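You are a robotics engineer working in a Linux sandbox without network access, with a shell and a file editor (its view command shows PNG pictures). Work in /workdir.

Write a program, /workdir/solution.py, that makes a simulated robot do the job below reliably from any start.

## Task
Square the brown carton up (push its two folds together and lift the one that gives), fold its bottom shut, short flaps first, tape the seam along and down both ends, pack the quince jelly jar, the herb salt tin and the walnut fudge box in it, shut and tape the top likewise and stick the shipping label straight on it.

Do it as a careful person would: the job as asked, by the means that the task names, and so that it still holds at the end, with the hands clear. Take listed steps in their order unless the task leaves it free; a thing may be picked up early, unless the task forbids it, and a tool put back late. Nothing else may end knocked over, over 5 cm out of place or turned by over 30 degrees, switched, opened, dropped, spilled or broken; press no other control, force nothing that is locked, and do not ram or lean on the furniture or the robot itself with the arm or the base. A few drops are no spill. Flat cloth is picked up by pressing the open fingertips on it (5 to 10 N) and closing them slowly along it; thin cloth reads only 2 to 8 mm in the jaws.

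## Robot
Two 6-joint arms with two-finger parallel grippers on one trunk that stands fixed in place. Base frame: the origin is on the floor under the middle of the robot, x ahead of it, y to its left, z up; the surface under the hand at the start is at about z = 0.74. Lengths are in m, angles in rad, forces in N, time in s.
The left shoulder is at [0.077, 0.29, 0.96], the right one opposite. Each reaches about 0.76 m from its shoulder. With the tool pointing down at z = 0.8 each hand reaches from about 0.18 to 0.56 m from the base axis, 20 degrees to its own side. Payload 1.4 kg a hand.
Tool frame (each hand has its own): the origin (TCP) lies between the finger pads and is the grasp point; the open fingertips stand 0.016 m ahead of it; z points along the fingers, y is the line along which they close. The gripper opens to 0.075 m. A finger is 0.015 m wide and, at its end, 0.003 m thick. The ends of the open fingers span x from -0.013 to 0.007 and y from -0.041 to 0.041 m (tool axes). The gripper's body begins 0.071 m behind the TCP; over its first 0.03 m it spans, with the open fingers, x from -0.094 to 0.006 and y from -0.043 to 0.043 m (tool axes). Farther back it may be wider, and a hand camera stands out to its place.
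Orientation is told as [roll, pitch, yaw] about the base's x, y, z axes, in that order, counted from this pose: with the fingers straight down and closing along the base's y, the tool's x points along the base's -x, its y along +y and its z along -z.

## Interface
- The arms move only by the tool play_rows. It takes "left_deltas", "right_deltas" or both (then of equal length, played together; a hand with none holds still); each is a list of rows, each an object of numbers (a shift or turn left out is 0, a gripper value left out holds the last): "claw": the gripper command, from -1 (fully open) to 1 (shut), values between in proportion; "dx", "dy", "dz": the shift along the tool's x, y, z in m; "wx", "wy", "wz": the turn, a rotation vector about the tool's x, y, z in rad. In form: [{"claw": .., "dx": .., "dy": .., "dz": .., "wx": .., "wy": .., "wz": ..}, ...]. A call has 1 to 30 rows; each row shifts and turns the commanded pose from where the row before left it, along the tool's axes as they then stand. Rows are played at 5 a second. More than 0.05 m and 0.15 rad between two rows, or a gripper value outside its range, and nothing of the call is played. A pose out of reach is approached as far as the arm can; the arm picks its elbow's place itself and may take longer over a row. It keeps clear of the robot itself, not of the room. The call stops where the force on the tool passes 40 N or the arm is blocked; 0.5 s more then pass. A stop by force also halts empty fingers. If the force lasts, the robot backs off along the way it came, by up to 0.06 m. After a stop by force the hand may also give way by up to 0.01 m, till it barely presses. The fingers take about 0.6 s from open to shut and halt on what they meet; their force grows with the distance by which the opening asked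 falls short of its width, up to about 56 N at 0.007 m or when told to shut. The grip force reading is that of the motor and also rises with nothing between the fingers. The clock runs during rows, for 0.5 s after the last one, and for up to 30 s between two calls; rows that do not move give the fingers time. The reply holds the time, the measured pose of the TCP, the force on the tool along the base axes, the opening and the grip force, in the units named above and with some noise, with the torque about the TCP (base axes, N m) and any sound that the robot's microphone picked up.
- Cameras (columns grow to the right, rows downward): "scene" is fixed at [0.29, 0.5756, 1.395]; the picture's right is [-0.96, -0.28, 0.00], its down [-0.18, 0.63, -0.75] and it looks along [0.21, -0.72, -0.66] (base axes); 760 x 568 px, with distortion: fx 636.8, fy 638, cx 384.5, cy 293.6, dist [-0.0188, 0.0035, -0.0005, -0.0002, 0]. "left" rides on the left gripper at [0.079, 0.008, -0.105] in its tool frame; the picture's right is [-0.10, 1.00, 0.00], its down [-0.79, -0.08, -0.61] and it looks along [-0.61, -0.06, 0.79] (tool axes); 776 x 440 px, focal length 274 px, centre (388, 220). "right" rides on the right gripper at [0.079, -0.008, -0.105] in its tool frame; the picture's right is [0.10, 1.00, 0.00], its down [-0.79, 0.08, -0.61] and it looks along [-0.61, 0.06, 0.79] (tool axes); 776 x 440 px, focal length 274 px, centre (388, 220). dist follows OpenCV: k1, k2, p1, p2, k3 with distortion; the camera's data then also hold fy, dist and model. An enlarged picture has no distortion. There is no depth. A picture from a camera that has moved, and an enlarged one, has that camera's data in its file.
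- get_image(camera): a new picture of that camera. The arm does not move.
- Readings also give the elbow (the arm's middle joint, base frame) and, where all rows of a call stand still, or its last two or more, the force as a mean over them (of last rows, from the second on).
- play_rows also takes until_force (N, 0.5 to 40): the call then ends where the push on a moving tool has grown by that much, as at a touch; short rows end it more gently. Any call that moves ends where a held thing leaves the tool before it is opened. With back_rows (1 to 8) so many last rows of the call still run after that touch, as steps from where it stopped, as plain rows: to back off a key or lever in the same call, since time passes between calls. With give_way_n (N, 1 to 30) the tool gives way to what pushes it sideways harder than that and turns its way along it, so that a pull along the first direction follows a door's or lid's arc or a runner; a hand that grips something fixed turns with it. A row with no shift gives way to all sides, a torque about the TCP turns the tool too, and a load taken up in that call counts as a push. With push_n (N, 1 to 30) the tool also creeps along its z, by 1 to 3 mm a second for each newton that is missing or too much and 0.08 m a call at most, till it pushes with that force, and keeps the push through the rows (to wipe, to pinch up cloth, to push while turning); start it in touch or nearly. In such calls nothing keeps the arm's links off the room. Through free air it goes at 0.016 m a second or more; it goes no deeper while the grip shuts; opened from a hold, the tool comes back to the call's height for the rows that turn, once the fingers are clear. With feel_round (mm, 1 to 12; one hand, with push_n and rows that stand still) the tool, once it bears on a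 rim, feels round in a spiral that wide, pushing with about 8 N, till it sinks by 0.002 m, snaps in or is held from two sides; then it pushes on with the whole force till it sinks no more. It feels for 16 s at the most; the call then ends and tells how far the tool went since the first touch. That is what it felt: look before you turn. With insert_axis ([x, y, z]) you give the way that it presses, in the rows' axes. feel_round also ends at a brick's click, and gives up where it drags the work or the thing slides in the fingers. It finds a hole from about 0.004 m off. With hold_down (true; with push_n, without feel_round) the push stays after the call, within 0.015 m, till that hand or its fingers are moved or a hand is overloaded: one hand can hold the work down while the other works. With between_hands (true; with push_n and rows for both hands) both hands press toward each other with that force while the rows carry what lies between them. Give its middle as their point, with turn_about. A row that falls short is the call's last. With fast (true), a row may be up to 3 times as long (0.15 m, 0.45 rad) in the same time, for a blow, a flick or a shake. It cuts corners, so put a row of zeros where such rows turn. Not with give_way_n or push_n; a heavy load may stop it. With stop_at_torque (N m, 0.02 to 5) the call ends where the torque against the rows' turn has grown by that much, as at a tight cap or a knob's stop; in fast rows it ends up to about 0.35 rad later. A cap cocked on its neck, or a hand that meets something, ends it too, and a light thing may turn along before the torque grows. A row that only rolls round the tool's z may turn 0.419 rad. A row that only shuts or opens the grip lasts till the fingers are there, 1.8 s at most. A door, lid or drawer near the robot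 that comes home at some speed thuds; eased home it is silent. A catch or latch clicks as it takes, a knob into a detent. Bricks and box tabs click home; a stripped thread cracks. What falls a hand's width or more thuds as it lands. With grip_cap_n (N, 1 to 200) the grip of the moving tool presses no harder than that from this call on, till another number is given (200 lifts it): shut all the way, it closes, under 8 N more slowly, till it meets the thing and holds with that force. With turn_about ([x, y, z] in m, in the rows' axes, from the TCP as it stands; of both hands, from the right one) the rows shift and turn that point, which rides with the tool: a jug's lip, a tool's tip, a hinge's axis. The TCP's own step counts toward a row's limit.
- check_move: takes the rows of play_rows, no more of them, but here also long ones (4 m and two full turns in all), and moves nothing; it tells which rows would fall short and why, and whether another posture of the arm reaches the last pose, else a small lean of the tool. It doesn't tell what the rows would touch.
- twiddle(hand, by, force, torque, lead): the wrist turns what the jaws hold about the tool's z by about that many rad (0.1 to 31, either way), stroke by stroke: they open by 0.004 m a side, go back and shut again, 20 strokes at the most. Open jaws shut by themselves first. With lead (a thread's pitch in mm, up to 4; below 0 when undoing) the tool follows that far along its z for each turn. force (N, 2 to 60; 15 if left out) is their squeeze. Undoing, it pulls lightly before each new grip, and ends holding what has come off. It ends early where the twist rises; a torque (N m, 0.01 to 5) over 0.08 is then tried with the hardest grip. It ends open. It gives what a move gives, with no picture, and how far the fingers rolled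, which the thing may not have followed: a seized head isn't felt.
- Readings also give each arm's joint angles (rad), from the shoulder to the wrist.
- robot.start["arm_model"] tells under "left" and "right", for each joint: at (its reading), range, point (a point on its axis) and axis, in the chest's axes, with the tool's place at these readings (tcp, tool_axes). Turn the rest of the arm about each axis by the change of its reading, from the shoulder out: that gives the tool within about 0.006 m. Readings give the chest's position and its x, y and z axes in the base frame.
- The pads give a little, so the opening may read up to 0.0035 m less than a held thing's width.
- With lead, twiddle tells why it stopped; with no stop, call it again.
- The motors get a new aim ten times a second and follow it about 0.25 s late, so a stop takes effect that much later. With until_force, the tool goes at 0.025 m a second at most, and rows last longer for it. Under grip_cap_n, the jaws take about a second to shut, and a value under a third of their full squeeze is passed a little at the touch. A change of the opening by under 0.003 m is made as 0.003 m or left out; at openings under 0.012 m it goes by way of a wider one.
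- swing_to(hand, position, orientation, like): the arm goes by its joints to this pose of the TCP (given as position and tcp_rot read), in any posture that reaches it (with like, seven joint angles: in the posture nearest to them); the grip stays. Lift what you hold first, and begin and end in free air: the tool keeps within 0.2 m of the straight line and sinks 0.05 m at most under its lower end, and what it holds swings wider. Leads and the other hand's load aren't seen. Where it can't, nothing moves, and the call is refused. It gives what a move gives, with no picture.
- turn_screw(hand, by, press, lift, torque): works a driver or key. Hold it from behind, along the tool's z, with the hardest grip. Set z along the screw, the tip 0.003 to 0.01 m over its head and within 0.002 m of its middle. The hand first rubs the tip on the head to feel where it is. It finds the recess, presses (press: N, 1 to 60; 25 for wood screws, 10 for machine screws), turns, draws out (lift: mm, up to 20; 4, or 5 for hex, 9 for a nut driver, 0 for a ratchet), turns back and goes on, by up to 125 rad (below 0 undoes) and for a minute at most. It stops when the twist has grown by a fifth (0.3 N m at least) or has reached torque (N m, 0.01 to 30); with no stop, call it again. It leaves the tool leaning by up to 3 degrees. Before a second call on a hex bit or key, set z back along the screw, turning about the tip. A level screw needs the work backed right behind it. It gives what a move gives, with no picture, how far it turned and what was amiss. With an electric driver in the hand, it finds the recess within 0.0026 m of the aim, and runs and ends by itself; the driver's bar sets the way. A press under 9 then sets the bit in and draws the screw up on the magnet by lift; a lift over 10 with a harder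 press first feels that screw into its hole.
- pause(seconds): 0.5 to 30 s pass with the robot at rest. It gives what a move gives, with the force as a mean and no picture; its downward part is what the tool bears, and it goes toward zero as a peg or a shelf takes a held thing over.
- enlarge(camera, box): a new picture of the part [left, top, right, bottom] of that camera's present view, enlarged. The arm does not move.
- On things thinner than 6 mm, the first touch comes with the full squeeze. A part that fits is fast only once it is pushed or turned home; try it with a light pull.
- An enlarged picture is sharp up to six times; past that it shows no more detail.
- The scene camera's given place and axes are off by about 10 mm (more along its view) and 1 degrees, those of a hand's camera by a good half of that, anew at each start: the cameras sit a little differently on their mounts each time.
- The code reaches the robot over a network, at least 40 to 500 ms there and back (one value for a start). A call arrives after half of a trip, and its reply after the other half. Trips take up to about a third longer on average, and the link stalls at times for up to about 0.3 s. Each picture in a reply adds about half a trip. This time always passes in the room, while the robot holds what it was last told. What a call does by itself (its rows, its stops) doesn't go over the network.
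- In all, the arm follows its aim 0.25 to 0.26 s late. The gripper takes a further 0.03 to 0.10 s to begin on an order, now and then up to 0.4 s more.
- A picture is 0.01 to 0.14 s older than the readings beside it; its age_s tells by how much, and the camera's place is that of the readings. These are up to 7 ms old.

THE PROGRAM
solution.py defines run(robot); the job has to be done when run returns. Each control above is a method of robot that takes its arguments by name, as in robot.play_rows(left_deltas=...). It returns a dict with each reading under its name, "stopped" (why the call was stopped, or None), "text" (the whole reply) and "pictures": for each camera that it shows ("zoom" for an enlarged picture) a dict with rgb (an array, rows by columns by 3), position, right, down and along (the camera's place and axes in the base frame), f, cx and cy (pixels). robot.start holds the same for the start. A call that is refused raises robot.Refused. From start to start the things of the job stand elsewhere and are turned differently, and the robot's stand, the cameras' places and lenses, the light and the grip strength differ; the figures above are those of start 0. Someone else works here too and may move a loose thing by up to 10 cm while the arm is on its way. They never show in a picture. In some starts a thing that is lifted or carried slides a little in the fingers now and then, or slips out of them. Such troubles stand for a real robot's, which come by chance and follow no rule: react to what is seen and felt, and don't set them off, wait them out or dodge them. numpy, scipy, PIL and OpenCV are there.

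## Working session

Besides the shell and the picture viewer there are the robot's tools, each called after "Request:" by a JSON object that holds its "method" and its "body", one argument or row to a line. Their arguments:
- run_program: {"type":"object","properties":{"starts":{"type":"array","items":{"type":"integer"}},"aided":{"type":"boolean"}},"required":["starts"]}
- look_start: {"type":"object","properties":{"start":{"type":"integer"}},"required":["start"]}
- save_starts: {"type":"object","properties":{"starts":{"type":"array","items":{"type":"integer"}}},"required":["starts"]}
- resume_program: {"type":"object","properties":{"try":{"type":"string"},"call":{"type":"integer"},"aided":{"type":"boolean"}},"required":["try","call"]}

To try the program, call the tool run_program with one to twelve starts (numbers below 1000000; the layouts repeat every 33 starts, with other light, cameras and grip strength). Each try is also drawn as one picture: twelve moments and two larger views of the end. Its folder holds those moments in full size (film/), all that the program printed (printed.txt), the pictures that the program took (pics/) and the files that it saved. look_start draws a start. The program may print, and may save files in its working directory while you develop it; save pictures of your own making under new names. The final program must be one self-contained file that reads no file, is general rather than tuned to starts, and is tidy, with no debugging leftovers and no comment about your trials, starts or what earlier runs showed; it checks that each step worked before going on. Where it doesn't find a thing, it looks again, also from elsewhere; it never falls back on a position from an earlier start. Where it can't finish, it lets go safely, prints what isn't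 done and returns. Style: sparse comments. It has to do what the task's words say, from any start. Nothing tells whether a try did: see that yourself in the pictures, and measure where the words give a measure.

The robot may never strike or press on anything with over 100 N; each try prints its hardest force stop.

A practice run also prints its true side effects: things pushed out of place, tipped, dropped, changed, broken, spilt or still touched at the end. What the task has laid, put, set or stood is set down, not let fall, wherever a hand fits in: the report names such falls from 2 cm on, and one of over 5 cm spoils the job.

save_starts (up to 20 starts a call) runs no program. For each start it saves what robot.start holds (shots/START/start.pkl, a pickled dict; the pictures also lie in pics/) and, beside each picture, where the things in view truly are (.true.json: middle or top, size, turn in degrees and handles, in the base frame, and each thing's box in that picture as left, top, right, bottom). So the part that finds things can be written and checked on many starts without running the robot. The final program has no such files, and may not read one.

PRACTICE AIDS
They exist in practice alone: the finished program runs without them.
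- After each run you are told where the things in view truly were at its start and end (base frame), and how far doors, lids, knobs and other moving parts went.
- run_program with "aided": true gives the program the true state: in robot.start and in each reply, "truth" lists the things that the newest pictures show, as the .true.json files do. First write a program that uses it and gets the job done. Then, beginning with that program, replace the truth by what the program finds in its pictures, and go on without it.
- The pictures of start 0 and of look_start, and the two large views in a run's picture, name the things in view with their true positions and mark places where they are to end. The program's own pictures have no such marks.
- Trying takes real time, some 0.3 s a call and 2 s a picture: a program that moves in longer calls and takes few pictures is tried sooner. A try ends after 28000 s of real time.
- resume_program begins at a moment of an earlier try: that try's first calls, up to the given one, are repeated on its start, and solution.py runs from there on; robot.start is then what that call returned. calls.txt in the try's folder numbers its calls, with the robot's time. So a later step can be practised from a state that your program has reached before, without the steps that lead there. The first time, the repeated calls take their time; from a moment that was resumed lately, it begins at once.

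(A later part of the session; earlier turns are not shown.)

```bash
cd /workdir; cat src/c_rig.py src/d_things.py
```

```text
# ---------------------------------------------------------------- moving

FRICTION = np.array([.006, .005, .007, .01, .012, .012])
BEARING = np.array([1, 2.7, 2.2, 1, 1, 1])
PLAY = np.array([.003, .0025, .0015, .0015, .002, .002])
FLEX, HAND_WEIGHT, HAND_CENTRE = 0.1, 12.0, np.array([-.035, 0, -.1])


def timed(poses, step, turn):
    """Poses along a path, one a row, with a gentle start and end."""
    ends = np.r_[0, np.cumsum([max(d / step, a / turn, 1e-6) for d, a in map(gap, poses, poses[1:])])]
    for n in range(1, 999):
        k = np.arange(n)
        speed = np.minimum(1, np.minimum((k + 1) / 2, (n - k) ** 1.5 / 8))
        if speed.sum() >= ends[-1] or (n >= 3 and ends[-1] < 0.3):
            break
    places = np.interp(np.cumsum(speed) / speed.sum() * ends[-1], ends, np.arange(len(ends)))
    pieces = np.minimum(places.astype(int), len(poses) - 2)
    return [between(poses[i], poses[i + 1], t - i) for i, t in zip(pieces, places)]


class Arm:
    """One arm: turns wanted true poses and pushes into rows, allowing for offsets, friction and give."""

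    def __init__(self, hand, reading):
        self.hand, self.point = hand, TIP
        self.offsets, self.trunk, self.mount = np.zeros(6), np.eye(4), np.eye(4)
        self.lag = np.zeros(6)
        self.note(reading)
        self.carry()
        self.jaws = self.width
        self.lens = inv(self.read) @ camera_pose(reading['pictures'][hand])
        self.sync()

    def note(self, reading):
        roll, pitch, yaw = reading[self.hand + '_tcp_rot']
        self.read = pose(rz(yaw) @ ry(pitch) @ rx(roll) @ DOWN, reading[self.hand + '_position'])
        self.width = reading[self.hand + '_width']

    def sync(self):
        self.trim, self.push = np.zeros(6), np.zeros(3)
        self.command, self.aim, self.doubt = self.read, self.now(), 1.0

    def realign(self):
        """After a free move, corrects the running sum of the rows by where the arm has come to rest."""
        if not self.weight:
            q = ik(self.hand, self.read)[0]
            self.command, self.doubt = between(self.command, fk(self.hand, q + self.drag(q)), self.doubt), 0.3

    def carry(self, points=(), weight=0.0, centre=TIP, held=None):
        """Notes a load: its shape and weight, and in held its name and the tool's pose on it."""
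        self.load, self.weight, self.centre, self.held = np.reshape(points, (-1, 3)), weight, centre, held
        self.held_width = self.width

    def lost_load(self):
        return self.held is not None and self.width < self.held_width - 0.012

    def points(self):
        return np.vstack([hand_points(self.jaws), self.load])

    def give(self, q, push):
        """How far the motors yield to the push and the load."""
        return leaning(self.hand, q, push, self.point) + leaning(self.hand, q, EZ * self.weight, self.centre) - 2 * q

    def own(self, q):
        return leaning(self.hand, q, EZ * HAND_WEIGHT, HAND_CENTRE) - q

    def slack(self, q, push):
        """How far the motors stand from the links."""
        return FLEX * (self.give(q, push) + self.own(q)) + self.lag * PLAY - self.offsets

    def drag(self, q):
        """How far friction and weight keep the motors from their command."""
        own = self.own(q)
        return self.lag * (FRICTION + 0.11 * np.abs(own * BEARING + self.give(q, self.push))) + 0.06 * own

    def joints(self):
        q = ik(self.hand, self.read)[0]
        return q - self.slack(q, self.push)

    def now(self):
        return self.trunk @ fk(self.hand, self.joints())

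    def angles(self, T):
        return ik(self.hand, inv(self.trunk) @ T)[0]

    def asked(self, T, push):
        """The angles to ask for, so that the tool stands at T and pushes so."""
        q = self.angles(T)
        return q + self.give(q, push) + self.slack(q, push)

    def row(self, T):
        q = self.angles(T)
        step = q - self.angles(self.aim)
        self.aim = T
        self.lag = np.clip(self.lag + step / 0.002, -1, 1)
        self.trim = self.trim * np.exp(-np.abs(step) / 0.05)
        D = inv(self.command) @ fk(self.hand, self.asked(T, self.push) + self.drag(q) + self.trim)
        v = np.r_[D[:3, 3], logr(D[:3, :3])]
        v /= max(1, np.linalg.norm(v[:3]) / 0.0499, np.linalg.norm(v[3:]) / 0.1499)
        self.command = nudge(self.command, v)
        return dict(zip(('dx', 'dy', 'dz', 'wx', 'wy', 'wz'), map(float, v)))


class Rig:
    """Both arms, and the solids that they have to keep clear of."""

    def __init__(self, robot):
        self.robot = robot
        self.arms = {hand: Arm(hand, robot.start) for hand in HANDS}
        self.things, self.sounds = {}, []
        self.scene, self.scene_fix = robot.start['pictures']['scene'], np.eye(4)

    def __getitem__(self, hand):
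        return self.arms[hand]

    def call(self, name, **arguments):
        reply = getattr(self.robot, name)(**arguments)
        if 'left_position' in reply:
            for arm in self.arms.values():
                arm.note(reply)
        self.sounds += re.findall(r'\b(?:rip|snap)\b', reply['text'])
        return reply

    def solids(self, hand=None, without=(), **more):
        """All known solids; with a hand, those of the other arm too."""
        solids = dict(FIXTURES)
        for thing, parts in {**self.things, **more}.items():
            if thing not in without:
                solids.update({f'{thing} {name}': part for name, part in parts.items()})
        if hand:
            other = self[other_of(hand)]
            solids.update(arm_solids(other.hand, other.aim, other.jaws))
            if len(other.load):
                solids['load'] = box(other.aim, other.load.min(0), other.load.max(0))
        return solids

    def view(self, camera, around=None, margin=0.002):
        """A new picture. That of the scene is enlarged to the part that holds the given points."""
        if camera == 'scene':
            size = np.array(self.scene['rgb'].shape[1::-1])
            middle, half = size / 2, size / 2
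            if around is not None:
                Y = apply(inv(self.scene_fix @ camera_pose(self.scene)), around)
                pixels = Y[:, :2] / Y[:, 2:] * self.scene['f'] + [self.scene['cx'], self.scene['cy']]
                half = half * np.clip((np.ptp(pixels, axis=0) / size).max(), 0.25, 1)
                middle = np.clip((pixels.min(0) + pixels.max(0)) / 2, half, size - half)
            corners = [int(v) for v in np.r_[middle - half, middle + half]]
            data = self.call('enlarge', camera=camera, box=corners)['pictures']['zoom']
            T = self.scene_fix @ camera_pose(data)
        else:
            data, arm = self.call('get_image', camera=camera)['pictures'][camera], self[camera]
            arm.read = camera_pose(data) @ inv(arm.lens)
            T = arm.now() @ arm.mount @ arm.lens
        return View(camera, data, T, self.blockers(T[:3, 3], margin))

    def blockers(self, eye, margin=0.002):
        """The solids of the robot that may stand in a camera's way."""
        solids = []
        for hand, arm in self.arms.items():
            solids += grown(arm_solids(hand, arm.now(), arm.width, np.linspace(.016, -.06, 12)), margin).values()
            if len(arm.load):
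                solids.append(box(arm.now(), arm.load.min(0), arm.load.max(0)))
        return [solid for solid in solids if distance(solid, eye) > 0.012]

    def play(self, paths, jaws=None, pushes=None, late=False, **options):
        """Follows a pose a row with each hand, while its push goes over to the one given."""
        count = max(map(len, paths.values()))
        pushes = {hand: push if np.ndim(push) == 2 else np.linspace(self[hand].push, push, count + 1)[1:]
                  for hand, push in (pushes or {}).items()}
        for hand, path in paths.items():
            need(ik(hand, np.array(path))[1].min() > -0.02, f'the {hand} hand cannot reach')
        jaws = {hand: np.atleast_1d(widths) for hand, widths in (jaws or {}).items()}
        for hand, widths in jaws.items():
            self[hand].jaws = widths[-1]
        first = 0
        while first < count:
            rows = {hand + '_deltas': [] for hand in paths}
            for i in range(first, min(count, first + 30)):
                for hand, path in paths.items():
                    arm = self[hand]
                    if hand in pushes:
                        arm.push = pushes[hand][min(i, len(pushes[hand]) - 1)]
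                    row = arm.row(path[min(i, len(path) - 1)])
                    if hand in jaws and (not late or i >= len(path) - 4):
                        row['claw'] = float(np.clip(1 - 2 * jaws[hand][min(i, len(jaws[hand]) - 1)] / OPEN, -1, 1))
                    rows[hand + '_deltas'].append(row)
            reply = self.call('play_rows', **rows, **options)
            row = self.brushed(reply['stopped'] or '', paths, jaws)
            if row:
                for hand in paths:
                    self[hand].command = self[hand].read
                first, count = first + row, max(count, first + row + 2)
                continue
            if reply['stopped'] or any('out of reach' in key for key in reply):
                for hand in HANDS if reply['stopped'] else paths:
                    self[hand].sync()
                need(not reply['stopped'], f"the arm was stopped ({reply['stopped']})")
                need(max(gap(self[hand].aim, path[-1])[0] for hand, path in paths.items()) < 0.02, 'a hand fell short')
                return
            need(not any(arm.lost_load() for arm in self.arms.values()), 'a thing slipped out of the fingers')
            first += 30

    def brushed(self, reason, moving, jaws):
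        """The row at which a call ended because something only touched by both fingers left them."""
        found = re.search(r'row (\d+) \((\w+) hand\): the held thing left', reason)
        if found and not any(self[hand].push.any() for hand in HANDS if hand not in moving):
            arm = self[found[2]]
            if not len(arm.load) and (arm.hand in jaws or arm.jaws > 0.001):
                return int(found[1])
        return None

    def move(self, step=0.035, turn=0.11, jaws=None, pushes=None, **goals):
        """Straight moves through the given pose or poses of each hand."""
        paths = {hand: timed([self[hand].aim, *np.reshape(goal, (-1, 4, 4))], step, turn)
                 for hand, goal in goals.items()}
        self.play(paths, jaws, pushes)

    def together(self, goals, step=0.015, turn=0.09, jaws=None, pushes=None):
        """Like move, with the fingertips of both hands passing their poses at the same times."""
        ways = {hand: [T @ shift(TIP) for T in (self[hand].aim, *np.reshape(goal, (-1, 4, 4)))]
                for hand, goal in goals.items()}
        lengths = np.max([[max(d / step, a / turn) for d, a in map(gap, way, way[1:])] for way in ways.values()], 0)
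        ends = np.r_[0, np.cumsum(lengths + 1e-6)]
        clock = [T[0, 3] for T in timed([np.eye(4), shift(EX * ends[-1])], 1, 1)]
        places = np.minimum(np.interp(clock, ends, np.arange(len(ends))), len(lengths) - 1e-9)
        self.play({hand: [between(way[int(t)], way[int(t) + 1], t % 1) @ shift(-TIP) for t in places]
                   for hand, way in ways.items()}, jaws, pushes)

    def press(self, rows=4, **pushes):
        self.play({hand: [self[hand].aim] * rows for hand in pushes}, pushes=pushes)

    def grip(self, hand, width, rows=1, **options):
        self.play({hand: [self[hand].aim] * rows}, {hand: width}, **options)

    def path_to(self, hand, goal, jaws, solids):
        arm = self[hand]
        q, margin = ik(hand, goal)
        need(margin > 0, f'the {hand} hand cannot reach')
        points = np.vstack([arm.points(), hand_points(jaws)[:2 * len(FINGER)]])
        corners = route(hand, ik(hand, arm.aim)[0], q, points, solids)
        need(corners, f'no free way for the {hand} hand')
        steps = [a + (b - a) * t for a, b in zip(corners, corners[1:]) for t in np.arange(12) / 12]
        return timed(list(fk(hand, np.array(steps + [q]))), 0.042, 0.13)

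    def travel(self, jaws=None, without=(), **goals):
        """Takes the hands to their goals round all that is known, together where that is safe."""
        jaws = jaws or {}
        if len(goals) == 2:
            paths = {hand: self.path_to(hand, goal, jaws.get(hand, self[hand].jaws), self.solids(None, without))
                     for hand, goal in goals.items()}
            if self.apart(paths):
                self.sweep(paths, jaws)
                return
        for hand, goal in goals.items():
            path = self.path_to(hand, goal, jaws.get(hand, self[hand].jaws), self.solids(hand, without))
            self.sweep({hand: path}, jaws)

    def sweep(self, paths, jaws):
        self.play(paths, {hand: jaws[hand] for hand in paths if hand in jaws}, dict.fromkeys(paths, 0 * EZ), late=True)
        for hand, path in paths.items():
            if len(path) > 4 and gap(self[hand].now(), self[hand].aim)[0] < 0.03:
                self[hand].realign()

    def apart(self, paths):
        for i in range(max(map(len, paths.values()))):
            left, right = (paths[hand][min(i, len(paths[hand]) - 1)] for hand in HANDS)
            solids = arm_solids('left', left, OPEN)
            if clearance('right', ik('right', right)[0][None], self['right'].points(), solids)[0] < 0.025:
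                return False
        return True

    def settle(self, *hands, tries=2, within=0.002):
        """Takes out what friction has left of the way to the aim."""
        for _ in range(tries):
            off = [h for h in hands if (np.array(gap(self[h].now(), self[h].aim)) > [within, 0.015]).any()]
            for arm in map(self.arms.get, off):
                miss = arm.angles(arm.aim) - arm.joints()
                large = np.abs(miss) > 0.002
                arm.trim = np.where(large, np.where(np.sign(miss) * arm.lag > 0.9, arm.trim + miss, 0), arm.trim)
                arm.lag = np.where(large, np.sign(miss), arm.lag)
            if off:
                self.play({hand: [self[hand].aim] * 2 for hand in off})


def other_of(hand):
    return 'left' if hand == 'right' else 'right'
# ---------------------------------------------------------------- the things

LONG, SHORT, CARD, FLAP = 0.21, 0.145, 0.0035, 0.0735
CREASE = {'front': 0.053, 'right': 0.049, 'back': 0.053, 'left': 0.049}
ENDS = {'bottom': -1, 'top': 1}
LID = 0.053 + CARD / 2
FRONT, BACK = ('front', 'bottom'), ('back', 'bottom')
SHORTS = (('right', 'bottom'), ('left', 'bottom'))


class Carton:
    """Frame: middle of the front wall's outside; x to the right wall, y to the top, z to the back wall."""

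    def __init__(self, frame, angle, flaps=None):
        self.frame, self.angle, self.flaps = frame, angle, dict(flaps or {})

    def but(self, frame=None, angle=None, flaps=None):
        return Carton(self.frame if frame is None else frame, self.angle if angle is None else angle,
                      {**self.flaps, **(flaps or {})})

    def wall(self, name):
        """Frame on the inside of a wall, at the fold where it begins (x along it, z inward), and its length."""
        turn, x, up, length = {'front': (0, -1, 0, LONG), 'right': (self.angle, 1, 0, SHORT),
                               'back': (np.pi, 1, 1, LONG), 'left': (np.pi + self.angle, -1, 1, SHORT)}[name]
        fold = np.array([x * LONG / 2, 0, CARD]) + up * SHORT * ry(-self.angle)[:, 0]
        return self.frame @ pose(ry(-turn), fold), length

    def flap(self, name, end, angle=None):
        """Frame in the middle of a flap's crease: y toward its free edge, z to its inner side."""
        W, length = self.wall(name)
        angle = self.flaps.get((name, end), 0) if angle is None else angle
        return W @ pose(rz(np.pi * (end == 'bottom')) @ rx(angle), [length / 2, ENDS[end] * CREASE[name], -CARD / 2])

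    def panels(self):
        """Name, frame and two opposite corners of each piece of card."""
        for name, half in CREASE.items():
            W, length = self.wall(name)
            yield name, W, [0, -half, -CARD], [length, half, 0]
            for end in ENDS:
                yield (name, end), self.flap(name, end), [CARD - length / 2, 0, -CARD / 2], \
                    [length / 2 - CARD, FLAP, CARD / 2]

    def solids(self, without=()):
        return {name: box(T, lo, hi) for name, T, lo, hi in self.panels() if name not in without}

    def points(self):
        return np.vstack([apply(T, shell(lo, [*hi[:2], lo[2]], 0.035)) for _, T, lo, hi in self.panels()])

    def resting(self):
        return self.but(raised(self.frame, TABLE - self.points()[:, 2].min()))

    def upright(self):
        """Whether it stands on a shut end."""
        return self.flaps.get(('front', 'top')) == np.pi / 2

    def middle(self):
        return apply(self.frame, EZ * CARD + SHORT / 2 * ry(-self.angle)[:, 0])

    def lid(self):
        """Frame on the shut 'bottom': x along the seam to the right wall, y to the back wall, z outward."""
        return pose(self.frame[:3, :3] @ rx(np.pi / 2), self.middle() - self.frame[:3, 1] * LID)

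    def folded(self, front, back, short=None):
        """The same carton with its 'bottom' flaps folded by so many degrees."""
        shorts = {} if short is None else dict.fromkeys(SHORTS, rad(short))
        return self.but(flaps={FRONT: rad(front), BACK: rad(back), **shorts})


def standing(x, y, yaw, angle=np.pi / 2, upright=False):
    """The carton on end. Its upper end is called 'bottom'; the lower one is shut once it is turned for packing."""
    c = Carton(pose(rz(yaw) @ rx(-np.pi / 2)), angle, {(name, 'top'): upright * np.pi / 2 for name in CREASE})
    return c.but(shift([x, y, TABLE + (LID if upright else CREASE['front'] + FLAP)] - c.middle()) @ c.frame)


GOODS = {'box': (.11, .05, .036), 'jar': (.054, .054, .075), 'tin': (.052, .052, .06)}
ROLLER = np.array([.1415, -.0505, .029])
LABEL, LABEL_HEIGHT = np.array([0.1, 0.064]), 0.075


def solids_of(name, T):
    """The solids of a loose thing that stands at T; those of the label are its stand's."""
    if name == 'gun':
        return {'roll': cylinder(T @ shift([.037, .0075, 0]), .0545, 0, .058),
                'roller': cylinder(T @ shift(ROLLER * [1, 1, 0]), .012, 0, .056),
                'blade': box(T, [.09, -.045, 0], [.135, -.022, .056]),
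                'handle': box(T, [-.1535, -.028, .014], [-.03, -.006, .044])}
    if name == 'label':
        return {'post': box(T, [-.004, -.024, 0], [.07, .024, .074]),
                'plate': box(T, [-.022, -.021, .068], [.065, .021, .074]),
                'foot': box(T, [-.0225, -.045, 0], [.0825, .045, .017])}
    x, y, z = GOODS[name]
    return {'': box(T, [-x / 2, -y / 2, 0], [x / 2, y / 2, z]) if name == 'box' else cylinder(T, x / 2, 0, z)}


def points_of(name):
    if name == 'gun':
        return np.vstack([rings([.037, .0075], .0545, (0, .029, .058), 16), rings(ROLLER, .012, (0, .029, .056), 8),
                          shell([-.1535, -.028, .014], [-.03, -.006, .044], .025)])
    x, y, z = GOODS[name]
    return shell([-x / 2, -y / 2, 0], [x / 2, y / 2, z], .02) if name == 'box' else rings([0, 0], x / 2, (0, z / 2, z))
```

```bash
cd /workdir; cat src/e_camera.py src/f_survey.py
```

```text
# ---------------------------------------------------------------- pictures

def camera_pose(data):
    u, _, v = np.linalg.svd(np.c_[data['right'], data['down'], data['along']])
    return pose(u @ v, data['position'])


def polygon(solid):
    _, half, radius = solid
    if not radius:
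        return half[:2] * [[1, 1], [-1, 1], [-1, -1], [1, -1]]
    return rings([0, 0], radius + half[0], [0], 24)[:, :2]


def pierces(solids, eye, rays):
    """Which of the rays from the eye meet a solid."""
    hit = np.zeros(len(rays), bool)
    for solid in solids:
        frame, half, _ = solid
        corners = polygon(solid)
        outward = unit(np.cross(np.c_[np.roll(corners, -1, 0) - corners, np.zeros(len(corners))], EZ))
        normals = np.vstack([outward, EZ, -EZ])
        room = np.r_[(outward[:, :2] * corners).sum(1), half[2], half[2]] - normals @ apply(frame, eye)
        slope = normals @ frame[:3, :3] @ rays.T
        t = room[:, None] / np.where(slope == 0, 1e-12, slope)
        hit |= np.where(slope < 0, t, 0).max(0) < np.where(slope >= 0, t, np.inf).min(0)
    return hit


def outline(solids, eye, spacing):
    """Points on the solids' joint outline as the eye sees it, the way out at each, and the solid it belongs to."""
    points, directions, owners = [], [], []
    for k, solid in enumerate(solids):
        flat = polygon(solid)
        low, high = (apply(inv(solid[0]), np.c_[flat, np.full(len(flat), s * solid[1][2])]) for s in (-1, 1))
        starts = np.vstack([low, high, low])
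        spans = np.vstack([np.roll(low, -1, 0), np.roll(high, -1, 0), high]) - starts
        counts = np.round(np.linalg.norm(spans, axis=1) / spacing + 0.25 * bool(solid[2])).astype(int)
        edge = np.repeat(np.arange(len(counts)), counts)
        part = (np.arange(len(edge)) - (np.cumsum(counts) - counts)[edge] + 0.5) / counts[edge]
        points.append(starts[edge] + spans[edge] * part[:, None])
        directions.append(spans[edge])
        owners.append(np.full(len(edge), k))
    P = np.vstack(points)
    side = unit(np.cross(np.vstack(directions), P - eye))
    one, other = (pierces(solids, eye, P + s * 1e-4 * side - eye) for s in (1, -1))
    keep = one != other
    return P[keep], np.where(one[:, None], -side, side)[keep], np.concatenate(owners)[keep]


class View:
    """A picture as logarithms (red over green, green over blue, lightness), without what the robot hides."""

    def __init__(self, camera, data, T, blockers):
        self.camera, self.T, self.rgb = camera, T, data['rgb']
        self.f, self.centre = data['f'], np.array([data['cx'], data['cy']]) - 0.5
        height, width = self.rgb.shape[:2]
        rows, columns = grid(np.arange(1.5, height, 4), np.arange(1.5, width, 4))
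        hidden = pierces(blockers, self.eye, self.rays(np.c_[columns, rows]) @ T[:3, :3].T)
        hidden = cv2.dilate(hidden.reshape(len(set(rows)), -1).astype(np.uint8), np.ones((3, 3)))
        self.free = cv2.resize(hidden, (width, height), interpolation=cv2.INTER_NEAREST) == 0
        red, green, blue = np.log(cv2.GaussianBlur(self.rgb.astype(np.float32), (0, 0), 0.6) + 4).transpose(2, 0, 1)
        self.colour = np.dstack([red - green, green - blue, (red + green + blue) / 3])
        self.colour[~self.free] = np.nan

    @property
    def eye(self):
        return self.T[:3, 3]

    def rays(self, pixels):
        return np.c_[(pixels - self.centre) / self.f, np.ones(len(pixels))]

    def pixels(self, P):
        Y = (P - self.eye) @ self.T[:3, :3]
        return np.where(Y[..., 2:] > 0.02, Y[..., :2] / np.maximum(Y[..., 2:], 0.02) * self.f + self.centre, -99)

    def pixel_size(self, P):
        return np.linalg.norm(P - self.eye, axis=-1) / self.f

    def tinted(self, tint, blur=0.0):
        F = self.colour @ np.float32(tint)
        if blur > 0.8:
            weight = cv2.GaussianBlur(self.free.astype(np.float32), (0, 0), blur)
            F = np.where(self.free, cv2.GaussianBlur(np.nan_to_num(F), (0, 0), blur) / (weight + 1e-6), np.nan)
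        return F

    def read(self, F, P, order=1):
        return map_coordinates(F, np.moveaxis(self.pixels(P)[..., ::-1], -1, 0), order=order, cval=np.nan)

    def edges(self, solids, tint, reach):
        """Outline points in view, their ways out, solids, and how far out the tint drops (nan where it doesn't)."""
        P, side, owner = outline(solids, self.eye, 0.006)
        if not len(P):
            return P, side, owner, np.zeros(0)
        half = np.maximum(reach / 5, 1.6 * self.pixel_size(P))[:, None, None]
        F = self.tinted(tint, 0.35 * np.median(half[:, 0, 0] / self.pixel_size(P)))
        across = np.linspace(-reach, reach, 25)
        line = P[:, None] + across[:, None] * side[:, None]
        along = unit(np.cross(side, P - self.eye))[:, None] * 0.0015
        drop = sum(self.read(F, line + k * along - half * side[:, None]) -
                   self.read(F, line + k * along + half * side[:, None]) for k in (-1, 0, 1)) / 3
        seen = np.isfinite(drop[:, 9:16]).all(1)
        drop = drop[seen]
        k = np.clip(np.nan_to_num(np.minimum(drop, 1 + drop / 9) * (1 - 0.4 * (across / reach) ** 2)).argmax(1), 3, 21)
        near = np.take_along_axis(drop, k[:, None] + np.arange(-3, 4), 1)
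        peak = np.nan_to_num(near).argmax(1)
        a, b, c = np.take_along_axis(near, np.clip(peak, 1, 5)[:, None] + np.arange(-1, 2), 1).T
        offset = across[k + peak - 3] + (a - c) / np.minimum(a - 2 * b + c, -1e-9) * reach / 24
        return P[seen], side[seen], owner[seen], np.where((b > 0.35) & (b >= a) & (b >= c), offset, np.nan)


def scan(views, model, guesses, radius, step):
    """The best of the guesses (x, y, ...), each shifted all over a disc, and how much of its outline is there.

    model(guess) lists the parts of a thing, each as its solids and the tint under which they stand out.
    """
    dx, dy = grid(*[np.arange(-round(radius / step), round(radius / step) + 1) * step] * 2)
    shifts = np.c_[dx, dy, 0 * dx][np.hypot(dx, dy) <= radius + 1e-6]
    middle = np.r_[guesses[0][:2], TABLE]
    maps = [[view.tinted(tint, 0.35 * step / view.pixel_size(middle)) for view in views]
            for _, tint in model(guesses[0])]
    best = (-1, guesses[0])
    for x in guesses:
        found, seen = 0, 25
        for (solids, _), pictures in zip(model(x), maps):
            for view, F in zip(views, pictures):
                P, side, _ = (part[::1 + len(part) // 40] for part in outline(solids, view.eye, 0.008))
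                inner, outer = (view.read(F, P + s * step * side + shifts[:, None], 0) for s in (-0.9, 0.9))
                drop = np.clip(inner - outer, -0.5, 1) - 0.6 * np.clip(np.abs(inner - outer) - 3, 0, 1)
                found, seen = found + np.nansum(drop, 1), seen + np.isfinite(drop).sum(1)
        k = np.argmax(found / seen)
        if (found / seen)[k] > best[0]:
            best = ((found / seen)[k], np.r_[x[:2] + shifts[k, :2], x[2:]])
    return best[1], best[0]


def fit(views, model, x, spread, reaches=(.012, .008, .004, .003)):
    """Fits a model's outline to the views. Returns its numbers, the share of outline found, and their errors."""
    x, first, prior = np.array(x, float), np.array(x, float), np.array(spread) ** -2.0
    for reach in reaches:
        slopes, offsets, weights = [], [], []
        for (solids, tint), *others in zip(model(x), *(model(x + d) for d in np.eye(len(x)) * 1e-5)):
            moves = [inv(np.array([s[0] for s in other])) @ np.array([s[0] for s in solids]) for other, _ in others]
            for view in views:
                P, side, owner, offset = view.edges(solids, tint, reach)
                slopes.append(np.array([((M[owner, :3, :3] @ P[..., None])[..., 0] + M[owner, :3, 3] - P) * side
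                                        for M in moves]).sum(-1).T / 1e-5)
                offsets.append(offset)
                weights.append(np.full(len(P), 0.0012 ** -2 * 8 / (30 + len(P))))
        J, offset, weight = np.vstack(slopes), np.concatenate(offsets), np.concatenate(weights)
        weight, offset = np.where(np.isfinite(offset), weight, 0), np.nan_to_num(offset, nan=1.0)
        step = np.zeros(len(x))
        for _ in range(6):
            w = weight / (1 + ((offset - J @ step) / (reach / 3 + 0.0005)) ** 2) ** 2
            H = J.T @ (J * w[:, None]) + np.diag(prior)
            step = np.linalg.solve(H, J.T @ (w * offset) + prior * (first - x))
        x = x + step
    share = (np.abs(offset - J @ step) < 0.0025).sum() / (len(offset) + 5)
    return x, share, np.sqrt(np.diag(np.linalg.inv(H)))


def view_pose(rig, hand, target, direction, distance, spread=24):
    """A free pose from which the hand's camera sees the target, beside the fingers, along about that direction."""
    arm = rig[hand]
    sight = axes(direction, [.3, .5, .1])
    sights, cost = variants(sight, (sight[:, 0], spread), (sight[:, 1], spread), weight=0.6)
    sights, cost = sights[::3], cost[::3]
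    u, v, roll = grid((-.5, 0, .5), (-.45, -.25), rad(np.arange(0, 360, 20)))
    inside = rz(roll) @ np.array([axes([a, b, 1], EX).T for a, b in zip(u, v)])
    cameras = pose(sights[:, None] @ inside, (target - sights[:, :, 2] * distance)[:, None])
    options = cameras.reshape(-1, 4, 4) @ inv(arm.mount @ arm.lens)
    cost = (cost[:, None] + abs(u) * 0.2).ravel()
    cost += 0.05 * np.abs(ik(hand, options)[0] - ik(hand, arm.aim)[0]).max(1)
    points = np.vstack([hand_points(OPEN), arm.load])
    return options[select(hand, 'look', options, [(np.eye(4), rig.solids(hand))], points, cost, 0.03)]
# ---------------------------------------------------------------- getting to know the robot and the table

ASIDE = {hand: fk(hand, np.array([-.7, -.3, 1.9, 1.1, 1.57, 0])) for hand in HANDS}
UNKNOWN = {'low': box(np.eye(4), [.2, -1, .7], [1.2, 1, .85]), 'far': box(np.eye(4), [.6, -1, .7], [1.2, 1, 1.1])}
SIGHTS = {'right': [(.45, -.17)] * 8 + [(.45, -.55)] * 2, 'left': [(.45, -.15)] * 8 + [(.45, .15)] * 2}


def survey_poses(rig, hand):
    """Postures as unlike one another as can be, from each of which the camera looks at the table."""
    q = np.random.default_rng(0).uniform([-.7, -.6, .9, -.8, .6, -1.8], [1.2, 1.1, 2.5, 1.35, 2.5, 1.8], (60000, 6))
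    T = fk(hand, q)
    q = q[(T[:, 2, 3] > 0.88) & (T[:, 0, 3] > 0.24) & (T[:, 2, 2] < -0.3)]
    chosen = []
    for target in SIGHTS[hand][::-1]:
        u, v, depth = apply(inv(fk(hand, q) @ rig[hand].lens), [*target, TABLE]).T
        good = q[(abs(u) < 0.45 * depth) & (abs(v / depth + 0.28) < 0.17) & (abs(depth - 0.37) < 0.11)][:600]
        good = good[clearance(hand, good, hand_points(OPEN), rig.solids(hand), most=0.05) > 0.035]
        others = np.array(chosen or [good.mean(0)])
        chosen.append(good[np.linalg.norm((good[:, None] - others) * [2, 2, 2, 1.5, 1.5, 1], axis=2).min(1).argmax()])
    order = [ik(hand, rig[hand].aim)[0]]
    while chosen:
        order.append(chosen.pop(int(np.argmin(np.linalg.norm(np.array(chosen) - order[-1], axis=1)))))
    return fk(hand, np.array(order[1:]))


def look_around(rig):
    """Views from the hands, the joint angles read at each, and views from the scene camera."""
    views, angles, scenes = [], [], [rig.view('scene', margin=0.015)]
    rig.things['unknown'] = UNKNOWN
    rig.travel(**ASIDE, jaws=dict.fromkeys(HANDS, OPEN))
    for hand in HANDS:
        for T in survey_poses(rig, hand):
            rig.travel(**{hand: T})
            views.append(rig.view(hand, margin=0.004))
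            angles.append(rig[hand].joints())
        rig.travel(**{hand: ASIDE[hand]})
    del rig.things['unknown']
    return views, np.array(angles), scenes + [rig.view('scene', margin=0.015)]


# How far off may be: each arm's joints and camera, the trunk, and the flat carton.
DOUBT = np.r_[np.tile(np.r_[rad([.8, .8, 1, 1.5, 2, 4]), [.006] * 3, rad([.5] * 3)], 2),
              [.01] * 3, rad([1.2] * 3), 1, 1, 1]
FINGER_ENDS = np.array([[.007, -.0386, .016], [.007, .0386, .016]])
ROUNDS = ((15, 0), (5, 0), (3, 0), (8, .03), (6, .02), (4, .012), (2, .008), (1.2, .004), (.8, .003))


def skew(A, B, u, v):
    """By what angle the rays u and v of the cameras A and B miss each other."""
    u, v, t = (A[..., :3, :3] @ u[..., None])[..., 0], (B[..., :3, :3] @ v[..., None])[..., 0], (B - A)[..., :3, 3]
    a, b = np.cross(t, u), np.cross(t, v)
    return (a * v).sum(1) / np.sqrt((a * a + b * b).sum(1))


def matches(views):
    """Pairs of views and their rays to the same features."""
    sift, rays, looks, pairs = cv2.SIFT_create(1500, contrastThreshold=0.012), [], [], []
    for view in views:
        mask = cv2.erode(view.free.astype(np.uint8), np.ones((13, 13)))
        spots, look = sift.detectAndCompute(cv2.cvtColor(view.rgb, cv2.COLOR_RGB2GRAY), mask)
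        rays.append(view.rays(np.array([spot.pt for spot in spots]) - 0.25))
        looks.append(np.sqrt(look / look.sum(1, keepdims=True)))
    for i, j in zip(*np.triu_indices(len(views), 1)):
        unlike = 2 - 2 * looks[i] @ looks[j].T
        first, second = np.partition(unlike, 1, axis=1)[:, :2].T
        mate = unlike.argmin(1)
        sure = (first < 0.6 * second) & (unlike.argmin(0)[mate] == np.arange(len(mate)))
        u, v = rays[i][sure], rays[j][mate[sure]]
        near = np.abs(skew(views[i].T, views[j].T, u, v)) < 0.15
        u, v = u[near], v[near]
        if len(u) >= 12:
            agree = cv2.findEssentialMat(u[:, :2], v[:, :2], np.eye(3), cv2.RANSAC, .999, 1.2 / views[i].f)[1]
            if agree is not None and agree.sum() >= 10:
                pairs += [(i, j, u[k], v[k]) for k in np.flatnonzero(agree)[::1 + agree.sum() // 40]]
    need(len(pairs) > 200, 'the cameras see too little to be calibrated')
    return [np.array(column) for column in zip(*pairs)]


def fingertips(views, lens):
    """The pixels of the two open fingertips, which are dark in all views of a hand."""
    light = np.percentile([cv2.cvtColor(view.rgb, cv2.COLOR_RGB2GRAY) for view in views], 80, axis=0)
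    pixels = []
    for Y in apply(inv(lens), FINGER_ENDS):
        left, top = (Y[:2] / Y[2] * views[0].f + views[0].centre - 50).astype(int)
        patch = light[top:top + 110, left:left + 100]
        blobs = cv2.connectedComponents(np.uint8(patch < np.percentile(patch, [5, 70]).mean()))[1]
        rows, columns = np.nonzero(blobs == 1 + np.bincount(blobs[-1], minlength=2)[1:].argmax())
        pixels.append([left + columns[rows < rows.min() + 2].mean(), top + rows.min() - 0.5])
    return np.array(pixels)


def calibrate(rig, views, angles):
    """Finds the joints' offsets and the cameras' true places from features, fingertips and the flat carton."""
    i, j, u, v = matches(views)
    tips = [fingertips([view for view in views if view.camera == hand], rig[hand].lens) for hand in HANDS]

    def trunk(x):
        return nudge(shift(EZ * 0.96), x[24:30]) @ shift(-EZ * 0.96)

    def cameras(x):
        return np.vstack([trunk(x) @ nudge(fk(hand, q + y[:6]), y[6:]) @ rig[hand].lens
                          for hand, q, y in zip(HANDS, np.split(angles, 2), np.split(x[:24], 2))])

    def misses(x, sightings):
        C = cameras(x)
        parts = [skew(C[i], C[j], u, v) * views[0].f]
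        for hand, y, pixels in zip(HANDS, np.split(x[:24], 2), tips):
            Y = apply(inv(nudge(np.eye(4), y[6:]) @ rig[hand].lens), FINGER_ENDS)
            parts += [(Y[:, :2] / Y[:, 2:] * views[0].f + views[0].centre - pixels).ravel()] * 6
        for k, P, normals in sightings:
            Y = apply(inv(C[k]) @ planar(*x[30:]), P)
            parts.append((unit(Y) * normals).sum(1) * views[k].f)
        return np.concatenate(parts)

    def sighting(k, reach):
        P, side, _, offset = views[k].edges(*flat_carton(x[30:])[0], reach)
        P, side, offset = (part[np.isfinite(offset)] for part in (P, side, offset))
        normals = unit(np.cross(P + side * offset[:, None] - views[k].eye, np.cross(side, P - views[k].eye)))
        return k, apply(inv(planar(*x[30:])), P), normals @ views[k].T[:3, :3]

    x = np.zeros(33)
    for scale, reach in ROUNDS:
        if reach and not x[30:].any():
            x[30:] = find_flat(views)
        sightings = [sighting(k, reach) for k in range(len(views)) if reach]
        for _ in range(2):
            r = misses(x, sightings)
            J = np.array([misses(x + d, sightings) - r for d in np.eye(33) * 1e-6]).T / 1e-6
            w = 0.3 / (scale ** 2 + r ** 2)
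            x -= np.linalg.solve(J.T @ (J * w[:, None]) + np.diag(DOUBT ** -2), J.T @ (w * r) + x / DOUBT ** 2)
        for view, T in zip(views, cameras(x)):
            view.T = T
    need(np.median(np.abs(r)) < 1, 'the cameras could not be calibrated')
    for arm, y in zip(rig.arms.values(), (x[:12], x[12:24])):
        arm.offsets, arm.mount, arm.trunk = y[:6], nudge(np.eye(4), y[6:]), trunk(x)
        arm.aim = arm.now()
    rig.debug_cal(x, r[:len(i)], r[len(i):])
    return x[30:]


def align_scene(views, parts, middle):
    """The correction of the scene camera's place under which the outlines of the known parts fit its views."""
    def motion(x):
        return pose(rotv(x[3:]), x[:3]) @ shift(-middle)

    def model(x):
        return [([(frame @ inv(motion(x)), *size) for frame, *size in solids], tint) for solids, tint in parts]

    x = scan(views, model, [np.r_[middle, 0, 0, 0]], 0.06, 0.006)[0]
    return inv(motion(fit(views, model, x, (.02, .02, .015, .015, .015, .02), (.012, .012, .008, .005, .003, .003))[0]))
```

```bash
cd /workdir; cat src/g_seeing.py src/m_job.py
```

```text
# ---------------------------------------------------------------- seeing the things

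# Weights on a view's colours under which each kind of surface stands out from the table by about 1.
CARDBOARD, LIT_CARDBOARD = (0, 3, .5), (0, 1.5, 1.2)
PURPLE, GOLD, GREEN, RED, LIGHT, DARK = (0, -1.5, 0), (-.5, 1.5, 1), (-2.5, .3, 0), (1, -1, 0), (0, -.5, 1), (0, 0, -1)
FLAT = rad(2)


def plate(T, lo, hi, z):
    return box(T, [*lo, z - 1e-4], [*hi, z])


def disc(T, radius, z):
    return cylinder(T, radius, z - 1e-4, z)


def flat_carton(x):
    panels = Carton(planar(*x), FLAT).panels()
    return [([plate(T, lo[:2], hi[:2], lo[2]) for name, T, lo, hi in panels if np.ravel(name)[0] in ('left', 'back')],
             LIT_CARDBOARD)]


def appearance(name):
    """The model of a loose thing, by its x, y and yaw."""
    def model(x):
        T = planar(*x)
        if name == 'box':
            return [(list(solids_of(name, T).values()), PURPLE)]
        if name == 'jar':
            return [([disc(T, .0235, .073)], GOLD)]
        if name == 'tin':
            return [([disc(T, .0265, .059)], (0, 0, 1.3)), ([cylinder(T, .0255, 0, .04)], GREEN)]
        if name == 'gun':
            return [([box(T, [-.149, -.027, .014], [-.026, -.007, .044]), disc(T @ shift([.037, .008, 0]), .0365, .053)], RED)]
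        return [([plate(T, -LABEL / 2, LABEL / 2, LABEL_HEIGHT)], LIGHT)]
    return model


SYMMETRY = {'box': np.pi, 'jar': 0, 'tin': 0, 'gun': 2 * np.pi, 'label': np.pi}


def find(views, name, middle, radius):
    """Looks for a thing all over a disc. Returns its x, y and yaw, and the share of its outline that is there."""
    model, step = appearance(name), 0.008
    yaws = np.arange(0, SYMMETRY[name] + 1e-6, rad(8 if name == 'gun' else 15))
    x = scan(views, model, [(*middle, yaw) for yaw in yaws], radius, step)[0]
    return fit(views, model, x, (.02, .02, .2 if SYMMETRY[name] else 1e-6))[:2]


def find_flat(views):
    """The flat carton's x, y and yaw; the slots between its flaps tell which way round it lies."""
    def sheet(x):
        return [([plate(planar(*x), [-.177, -.125], [.177, .125], .01)], CARDBOARD)]

    def slot_darkness(x):
        P = np.stack(np.meshgrid(np.arange(.02, .06, .002), np.arange(.065, .11, .005), [.011]), -1)[:, :, 0]
        light = np.array([view.read(view.colour[..., 2], apply(planar(*x), P * [1, end, 1])).mean(0)
                          for view in views for end in ENDS.values()])
        return np.nansum(np.median(light, 1) - light.min(1))

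    x, score = scan(views[::2], sheet, [(.45, -.17, yaw) for yaw in rad(np.arange(0, 180, 8))], 0.3, 0.016)
    need(score > 0.3, 'the flat carton is not to be seen')
    x = fit(views, sheet, x, (.03, .03, .2), (.02, .012))[0]
    ways = [np.r_[x[:2] - rz(yaw)[:2, 0] * SHORT / 2, yaw] for yaw in (x[2], x[2] - np.pi)]
    return fit(views, flat_carton, max(ways, key=slot_darkness), (.03, .03, .2))[0]


def fit_carton(views, c, radius):
    """Fits the carton's place and folds. Returns it, the share of its outline that is there, and the error left."""
    middle, flat = c.middle(), c.angle == FLAT
    loose = [(name, end) for name in CREASE for end in ENDS if not flat and c.flaps.get((name, end)) != np.pi / 2]
    stiff = flat or len(loose) < 8
    spread = [.02, .02, .15, 1e-4 if flat else .02 if stiff else .15, *(.2 if end == 'bottom' else .06 for _, end in loose)]

    def shaped(x):
        return c.but(planar(*x[:3], 0) @ shift(-middle * [1, 1, 0]) @ c.frame, c.angle + x[3] * (not flat),
                     {key: c.flaps.get(key, 0) + bend for key, bend in zip(loose, x[4:])})

    def model(x):
        s = shaped(x)
        return flat_carton([*s.frame[:2, 3], heading(s.frame[:3, 0])]) if flat else [(list(s.solids().values()), CARDBOARD)]

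    x = np.r_[middle[:2], np.zeros(len(spread) - 2)]
    if radius:
        x = scan(views, model, [x + turn * np.eye(len(x))[2] for turn in rad(np.arange(-24, 25, 8))], radius, 0.01)[0]
    x, share, errors = fit(views, model, x, spread, (.02, .012, .008, .005, .004))
    return shaped(x), share, np.linalg.norm(errors[:4] * [1, 1, .1, .07])


def short_of_flap(view, C, tip):
    """How far the flat carton's upper flap begins beyond a fingertip, along the carton's y."""
    eye, tip = apply(inv(C), [view.eye, tip])
    level = eye + (tip - eye) * (eye[2] - 0.0095) / (eye[2] - tip[2])
    offsets = np.arange(-160, 141) / 4000
    P = apply(C, level + np.stack(np.meshgrid(np.arange(-.04, -.009, .002), offsets, [0]), -1)[:, :, 0])
    light, tan = (np.ma.masked_invalid(view.read(view.tinted(tint), P)).mean(1).filled(np.nan)
                  for tint in ((0, 0, 1), CARDBOARD))
    line = np.minimum(np.roll(light, 8), np.roll(light, -8)) - light
    score = line + np.roll(line, 30) + np.roll(tan, 18) - np.roll(tan, 42)
    return offsets[45 + np.nan_to_num(score[45:-10], nan=-9).argmax()]


def plan_view(views, things):
    """Cells on the table's plane, and how much lighter than the table each mostly looks (nan at known things)."""
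    cells = np.stack(np.meshgrid(np.arange(10, 90) / 100, np.arange(-100, 55) / 100, [TABLE]), -1)[:, :, 0]
    known = [solid for solids in things.values() for solid in solids.values()]
    away = np.min([distance(solid, cells + EZ * z) for solid in known for z in (.005, .03)], 0)
    beside = np.min([distance(solid, cells) for solid in things['carton'].values()], 0) < 0.06
    layers = []
    for camera in {view.camera for view in views}:
        light = np.array([np.where(pierces(known, view.eye, cells.reshape(-1, 3) - view.eye).reshape(away.shape),
                                   np.nan, view.read(view.tinted((0, 1, 1), 1.5), cells, 0))
                          for view in views if view.camera == camera])
        layers += list(light - np.nanmedian(light[:, beside & (away > 0.02)]))
    return cells, np.where(away > 0.025, np.ma.median(np.ma.masked_invalid(layers), 0).filled(np.nan), np.nan)


def map_table(views, things, middle):
    """A frame on the table's right front corner (x to the back), its width, and boxes round unknown things on it."""
    cells, light = plan_view(views, things)
    along, deep = np.meshgrid(np.arange(-100, 101) / 100, np.arange(-35, 36) / 100)

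    def turned(yaw):
        P = apply(planar(*middle, yaw), np.stack([deep, along, 0 * deep], -1))
        return map_coordinates(light, (P - cells[0, 0])[..., 1::-1].transpose(2, 0, 1) * 100, order=1, cval=np.nan)

    def edge(F):
        step = np.nansum(np.clip(F[:-2] - F[2:], -0.25, 0.25), 1)
        return step.max(), step.argmax() + 1

    yaw = max(rad(np.arange(-60, 60, 1.0)), key=lambda yaw: edge(turned(yaw)[:30, 50:150])[0])
    F = turned(yaw)
    front = edge(F[:30, 50:150])[1]
    right, left = (1 - edge(side[:70])[1] / 100 for side in (F[front:].T, F[front:].T[::-1]))
    table, others = planar(*middle, yaw) @ shift([deep[front, 0], -right, 0]), {}
    P = apply(inv(table), cells)
    on = (P[..., 0] > 0.03) & (P[..., 1] > 0.03) & (P[..., 1] < right + left - 0.03) & (cells[..., 0] > 0.2)
    odd = cv2.morphologyEx(np.uint8(on & ((light > 0.6) | (light < -0.45))), cv2.MORPH_OPEN, np.ones((5, 5)))
    count, patches = cv2.connectedComponents(odd)
    for k in range(1, count):
        lo, hi = P[patches == k].min(0), P[patches == k].max(0)
        others[k] = box(table, lo, hi + EZ * min((hi - lo).max() / 2, 0.2))
    return table, right + left, others
# ---------------------------------------------------------------- the job

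VISITS = (('right', [.3, .8, -.8]), ('left', [.3, -.8, -.7]), ('right', [.6, .2, -1]))


class Job(Rig):
    """The arms, and what is known of the things on the table."""

    def __init__(self, robot):
        super().__init__(robot)
        self.places, self.carton, self.outcomes, self.views = {}, None, (), []
        self.table = self.width = self.home = self.label = None

    def survey(self):
        views, angles, scenes = look_around(self)
        flat = calibrate(self, views, angles)
        self.believe(Carton(planar(*flat), FLAT))
        parts = flat_carton(flat)
        for name, middle in (('gun', (.42, -.48)), *((name, (.47, .1)) for name in (*GOODS, 'label'))):
            x = find(views[::2], name, middle, 0.28)[0]
            x = fit(views, appearance(name), x, (.01, .01, .1), (.005, .003))[0]
            self.note(name, planar(*x))
            parts += appearance(name)(x)
        self.scene_fix = align_scene(scenes, parts, self.carton.middle())
        self.table, self.width, self.things['others'] = map_table(views, self.things, self.carton.middle()[:2])

    def on_table(self, P):
        """How far the points lie inside the table's edges."""
        x, y, _ = np.moveaxis(apply(inv(self.table), P), -1, 0)
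        return np.minimum(x, np.minimum(y, self.width - y))

    def room(self, P, without=()):
        """How far the points lie from all things."""
        return np.min([distance(solid, P) for name, solid in self.solids(None, without).items() if name != 'table'], 0)

    def believe(self, carton):
        self.carton, self.things['carton'] = carton, carton.solids()

    def note(self, name, T):
        if name == 'label' and T[0, 0] < 0:
            T = T @ pose(rz(np.pi))
        self.places[name], self.things[name] = T, solids_of(name, T)

    def glance(self, around):
        """Views of the points from the scene camera, and from each hand that happens to have them in sight."""
        views = [self.view('scene', around)]
        for hand, arm in self.arms.items():
            Y = apply(inv(arm.now() @ arm.mount @ arm.lens), around)
            if (np.abs(Y[:, :2]) < Y[:, 2:] * [1.3, .75]).all(1).mean() > 0.3:
                views.append(self.view(hand))
        return views

    def visit(self, hand, target, direction, distance):
        """A view of the target from a free hand, which then goes back; none if it cannot get there."""
        back = self[hand].aim
        if self[hand].push.any() or len(self[hand].load):
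            return []
        try:
            self.travel(**{hand: view_pose(self, hand, target, direction, distance)})
        except Failed:
            return []
        view = self.view(hand)
        self.travel(**{hand: back})
        return [view]

    def see(self, name, hand, closely=False):
        """Finds a loose thing again, first where it was, then all round and from other sides."""
        T = self.places[name]
        x, middle = np.r_[T[:2, 3], heading(T[:3, 0])], T[:3, 3] + EZ * 0.04
        views = self.visit(hand, middle, [.4, 0, -1], 0.22) if closely else [self.view(hand)]
        found, share = fit(views, appearance(name), x, (.02, .02, .2 if SYMMETRY[name] else 1e-6))[:2]
        for radius, side in ((.12, None), (.15, 0), (.25, .5), (.25, -.5)):
            if share > 0.5:
                break
            views += [self.view('scene', middle + shell([-radius] * 3, [radius] * 3, 1))] if side is None else \
                self.visit(hand, middle, [.4, side, -1], 0.36)
            found, share = find(views, name, x[:2], radius)
        need(share > 0.35, f'the {name} is not to be seen')
        self.note(name, planar(*found[:2], x[2] + (wrap(found[2] - x[2], SYMMETRY[name]) if SYMMETRY[name] else 0)))
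        return self.places[name]

    def see_carton(self, *guesses):
        """Finds the carton in one of the guessed states; looks from other sides as long as it is in doubt."""
        P, middle = guesses[0].points(), guesses[0].middle()
        self.views = views = self.glance(middle + (P - middle) * 1.7)
        for hand, direction in (*VISITS, (None, None)):
            fits = [fit_carton(views, c, 0) for c in guesses]
            if len(fits) > 1 or fits[0][1] < 0.48:
                fits += [fit_carton(views, c, 0.13) for c in guesses]
            carton, share, error = max(fits, key=lambda found: found[1])
            self.debug_fit(views, guesses, 0, carton, share, error)
            if share > 0.4:
                self.believe(carton)
            if not hand or (share > 0.42 and error < 0.0035):
                break
            views += self.visit(hand, carton.middle() if share > 0.4 else middle, direction, 0.36)
        need(share > 0.4, 'the carton is not to be seen as it should stand')
        return carton

    def expect(self, *outcomes):
        """Notes how the carton may come out of what the hands are about to do."""
        self.outcomes = outcomes

    def review(self):
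        """Looks how the carton has come out."""
        self.believe(self.outcomes[0])
        self.see_carton(*self.outcomes)

    def confirm(self, within=0.008):
        """Makes sure that the carton is still where the hands were sent."""
        before = self.carton.frame
        need((np.array(gap(self.see_carton(self.carton).frame, before)) < [within, 0.08]).all(), 'the carton has moved')
        return self.carton


def let_be(rig):
    """Sets down what is held, lets go of the carton and draws the hands back."""
    rig.things['carton'] = {(k, name): solid for k, c in enumerate([rig.carton, *rig.outcomes])
                            for name, solid in c.solids().items()}
    for hand, arm in rig.arms.items():
        if arm.lost_load():
            name, H = arm.held
            G = arm.now() @ inv(H)
            rig.note(name, planar(*G[:2, 3], heading(G[:3, 0])))
            arm.carry()
    for hand in sorted(HANDS, key=lambda hand: rig[hand].held is not None):
        arm = rig[hand]
        with suppress(Failed):
            rig.press(**{hand: 0 * EZ})
            if not arm.held:
                let_go(rig, hand, min(OPEN, arm.width + 0.025 * (arm.jaws < 0.001 < arm.width)))
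            rig.move(**{hand: raised(arm.aim, .05) if arm.held else raised(arm.aim, .01) @ shift(-EZ * .05)}, step=.02)
        with suppress(Failed):
            if arm.held:
                put_down(rig, hand, rig.places[arm.held[0]])
            rig.travel(**{hand: REST[hand]})


def persist(rig, action, done=None, tries=3):
    """Repeats an action till its aim is seen to be reached, or it runs through; a hitch means a fresh start."""
    reason = 'it does not come out as it should'
    for _ in range(tries):
        if done and done(rig.carton):
            return
        try:
            rig.expect()
            action(rig)
            if not done:
                return
        except Failed as hitch:
            reason = str(hitch)
            rig.debug('HITCH ' + reason)
            let_be(rig)
            rig.see_carton(rig.carton, *rig.outcomes)
    need(done and done(rig.carton), reason)


def lay_flat_open(rig):
    flat = flat_goal(rig)
    sliding = sum(gap(flat, rig.carton.frame)) > 0.001
    make_room(rig, flat, sliding)
    if sliding:
        slide_flat(rig, flat)
    open_up(rig)


def square(rig):
    def next_step(rig):
        c = rig.carton
        if abs(c.frame[2, 1]) > 0.7:
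            square_up(rig)
        elif c.angle > rad(33):
            stand_up(rig)
            rig.mark('stood')
        else:
            lay_flat_open(rig)
            rig.mark('half')

    persist(rig, next_step, lambda c: abs(c.frame[2, 1]) > 0.7 and rad(85) < c.angle < rad(99), 12)


def shut(rig):
    def bent(*flaps):
        return lambda c: min(c.flaps.get(flap, 0) for flap in flaps) > rad(30 if len(flaps) == 1 else 60)

    persist(rig, shift_carton, lambda c: at_spot(c) or bent(FRONT)(c))
    persist(rig, fold_short_flaps, bent(*SHORTS))
    rig.mark('short%d' % rig.carton.upright())
    persist(rig, shift_carton, at_spot)
    persist(rig, bend_front_flap, bent(FRONT))
    persist(rig, bend_back_flap, bent(BACK))


def seal(rig):
    try:
        persist(rig, tape)
    except Failed:
        if not (min(rig.carton.flaps.get(flap, 0) for flap in (FRONT, BACK)) > rad(85) and taped(rig)):
            raise


def pack(rig):
    persist(rig, shift_carton, at_spot)
    for name in STOWAGE:
        persist(rig, lambda rig: stow(rig, name), lambda c: name not in rig.places, 4)


def label(rig):
    persist(rig, stick_label)
    check_label(rig)


def finish(rig):
    persist(rig, return_gun, lambda c: (np.array(gap(rig.places['gun'], rig.home)) < [0.03, 0.3]).all())
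    rig.travel(**REST)


STEPS = [('look round', lambda rig: rig.survey()),
         ('lay the tape gun ready', lambda rig: persist(rig, stage_gun)),
         ('square the carton up', square),
         ('fold the bottom shut', shut),
         ('tape the bottom', seal),
         ('turn the carton over', lambda rig: persist(rig, turn_over, lambda c: turned_over(rig), 5)),
         ('pack the goods', pack),
         ('fold the top shut', shut),
         ('tape the top', seal),
         ('stick the label on', label),
         ('put the tape gun back', finish)]


def run(robot):
    rig = Job(robot)
    for k, (_, step) in enumerate(STEPS):
        try:
            step(rig)
        except Exception as trouble:
            left = [name for name, _ in STEPS[k:]]
            with suppress(Exception):
                let_be(rig)
                finish(rig)
                left.pop()
            print(f'Stopped, since {trouble}. Not done: {", ".join(left) or "nothing"}.')
            return
    print('The carton is packed, taped and labelled.')
```

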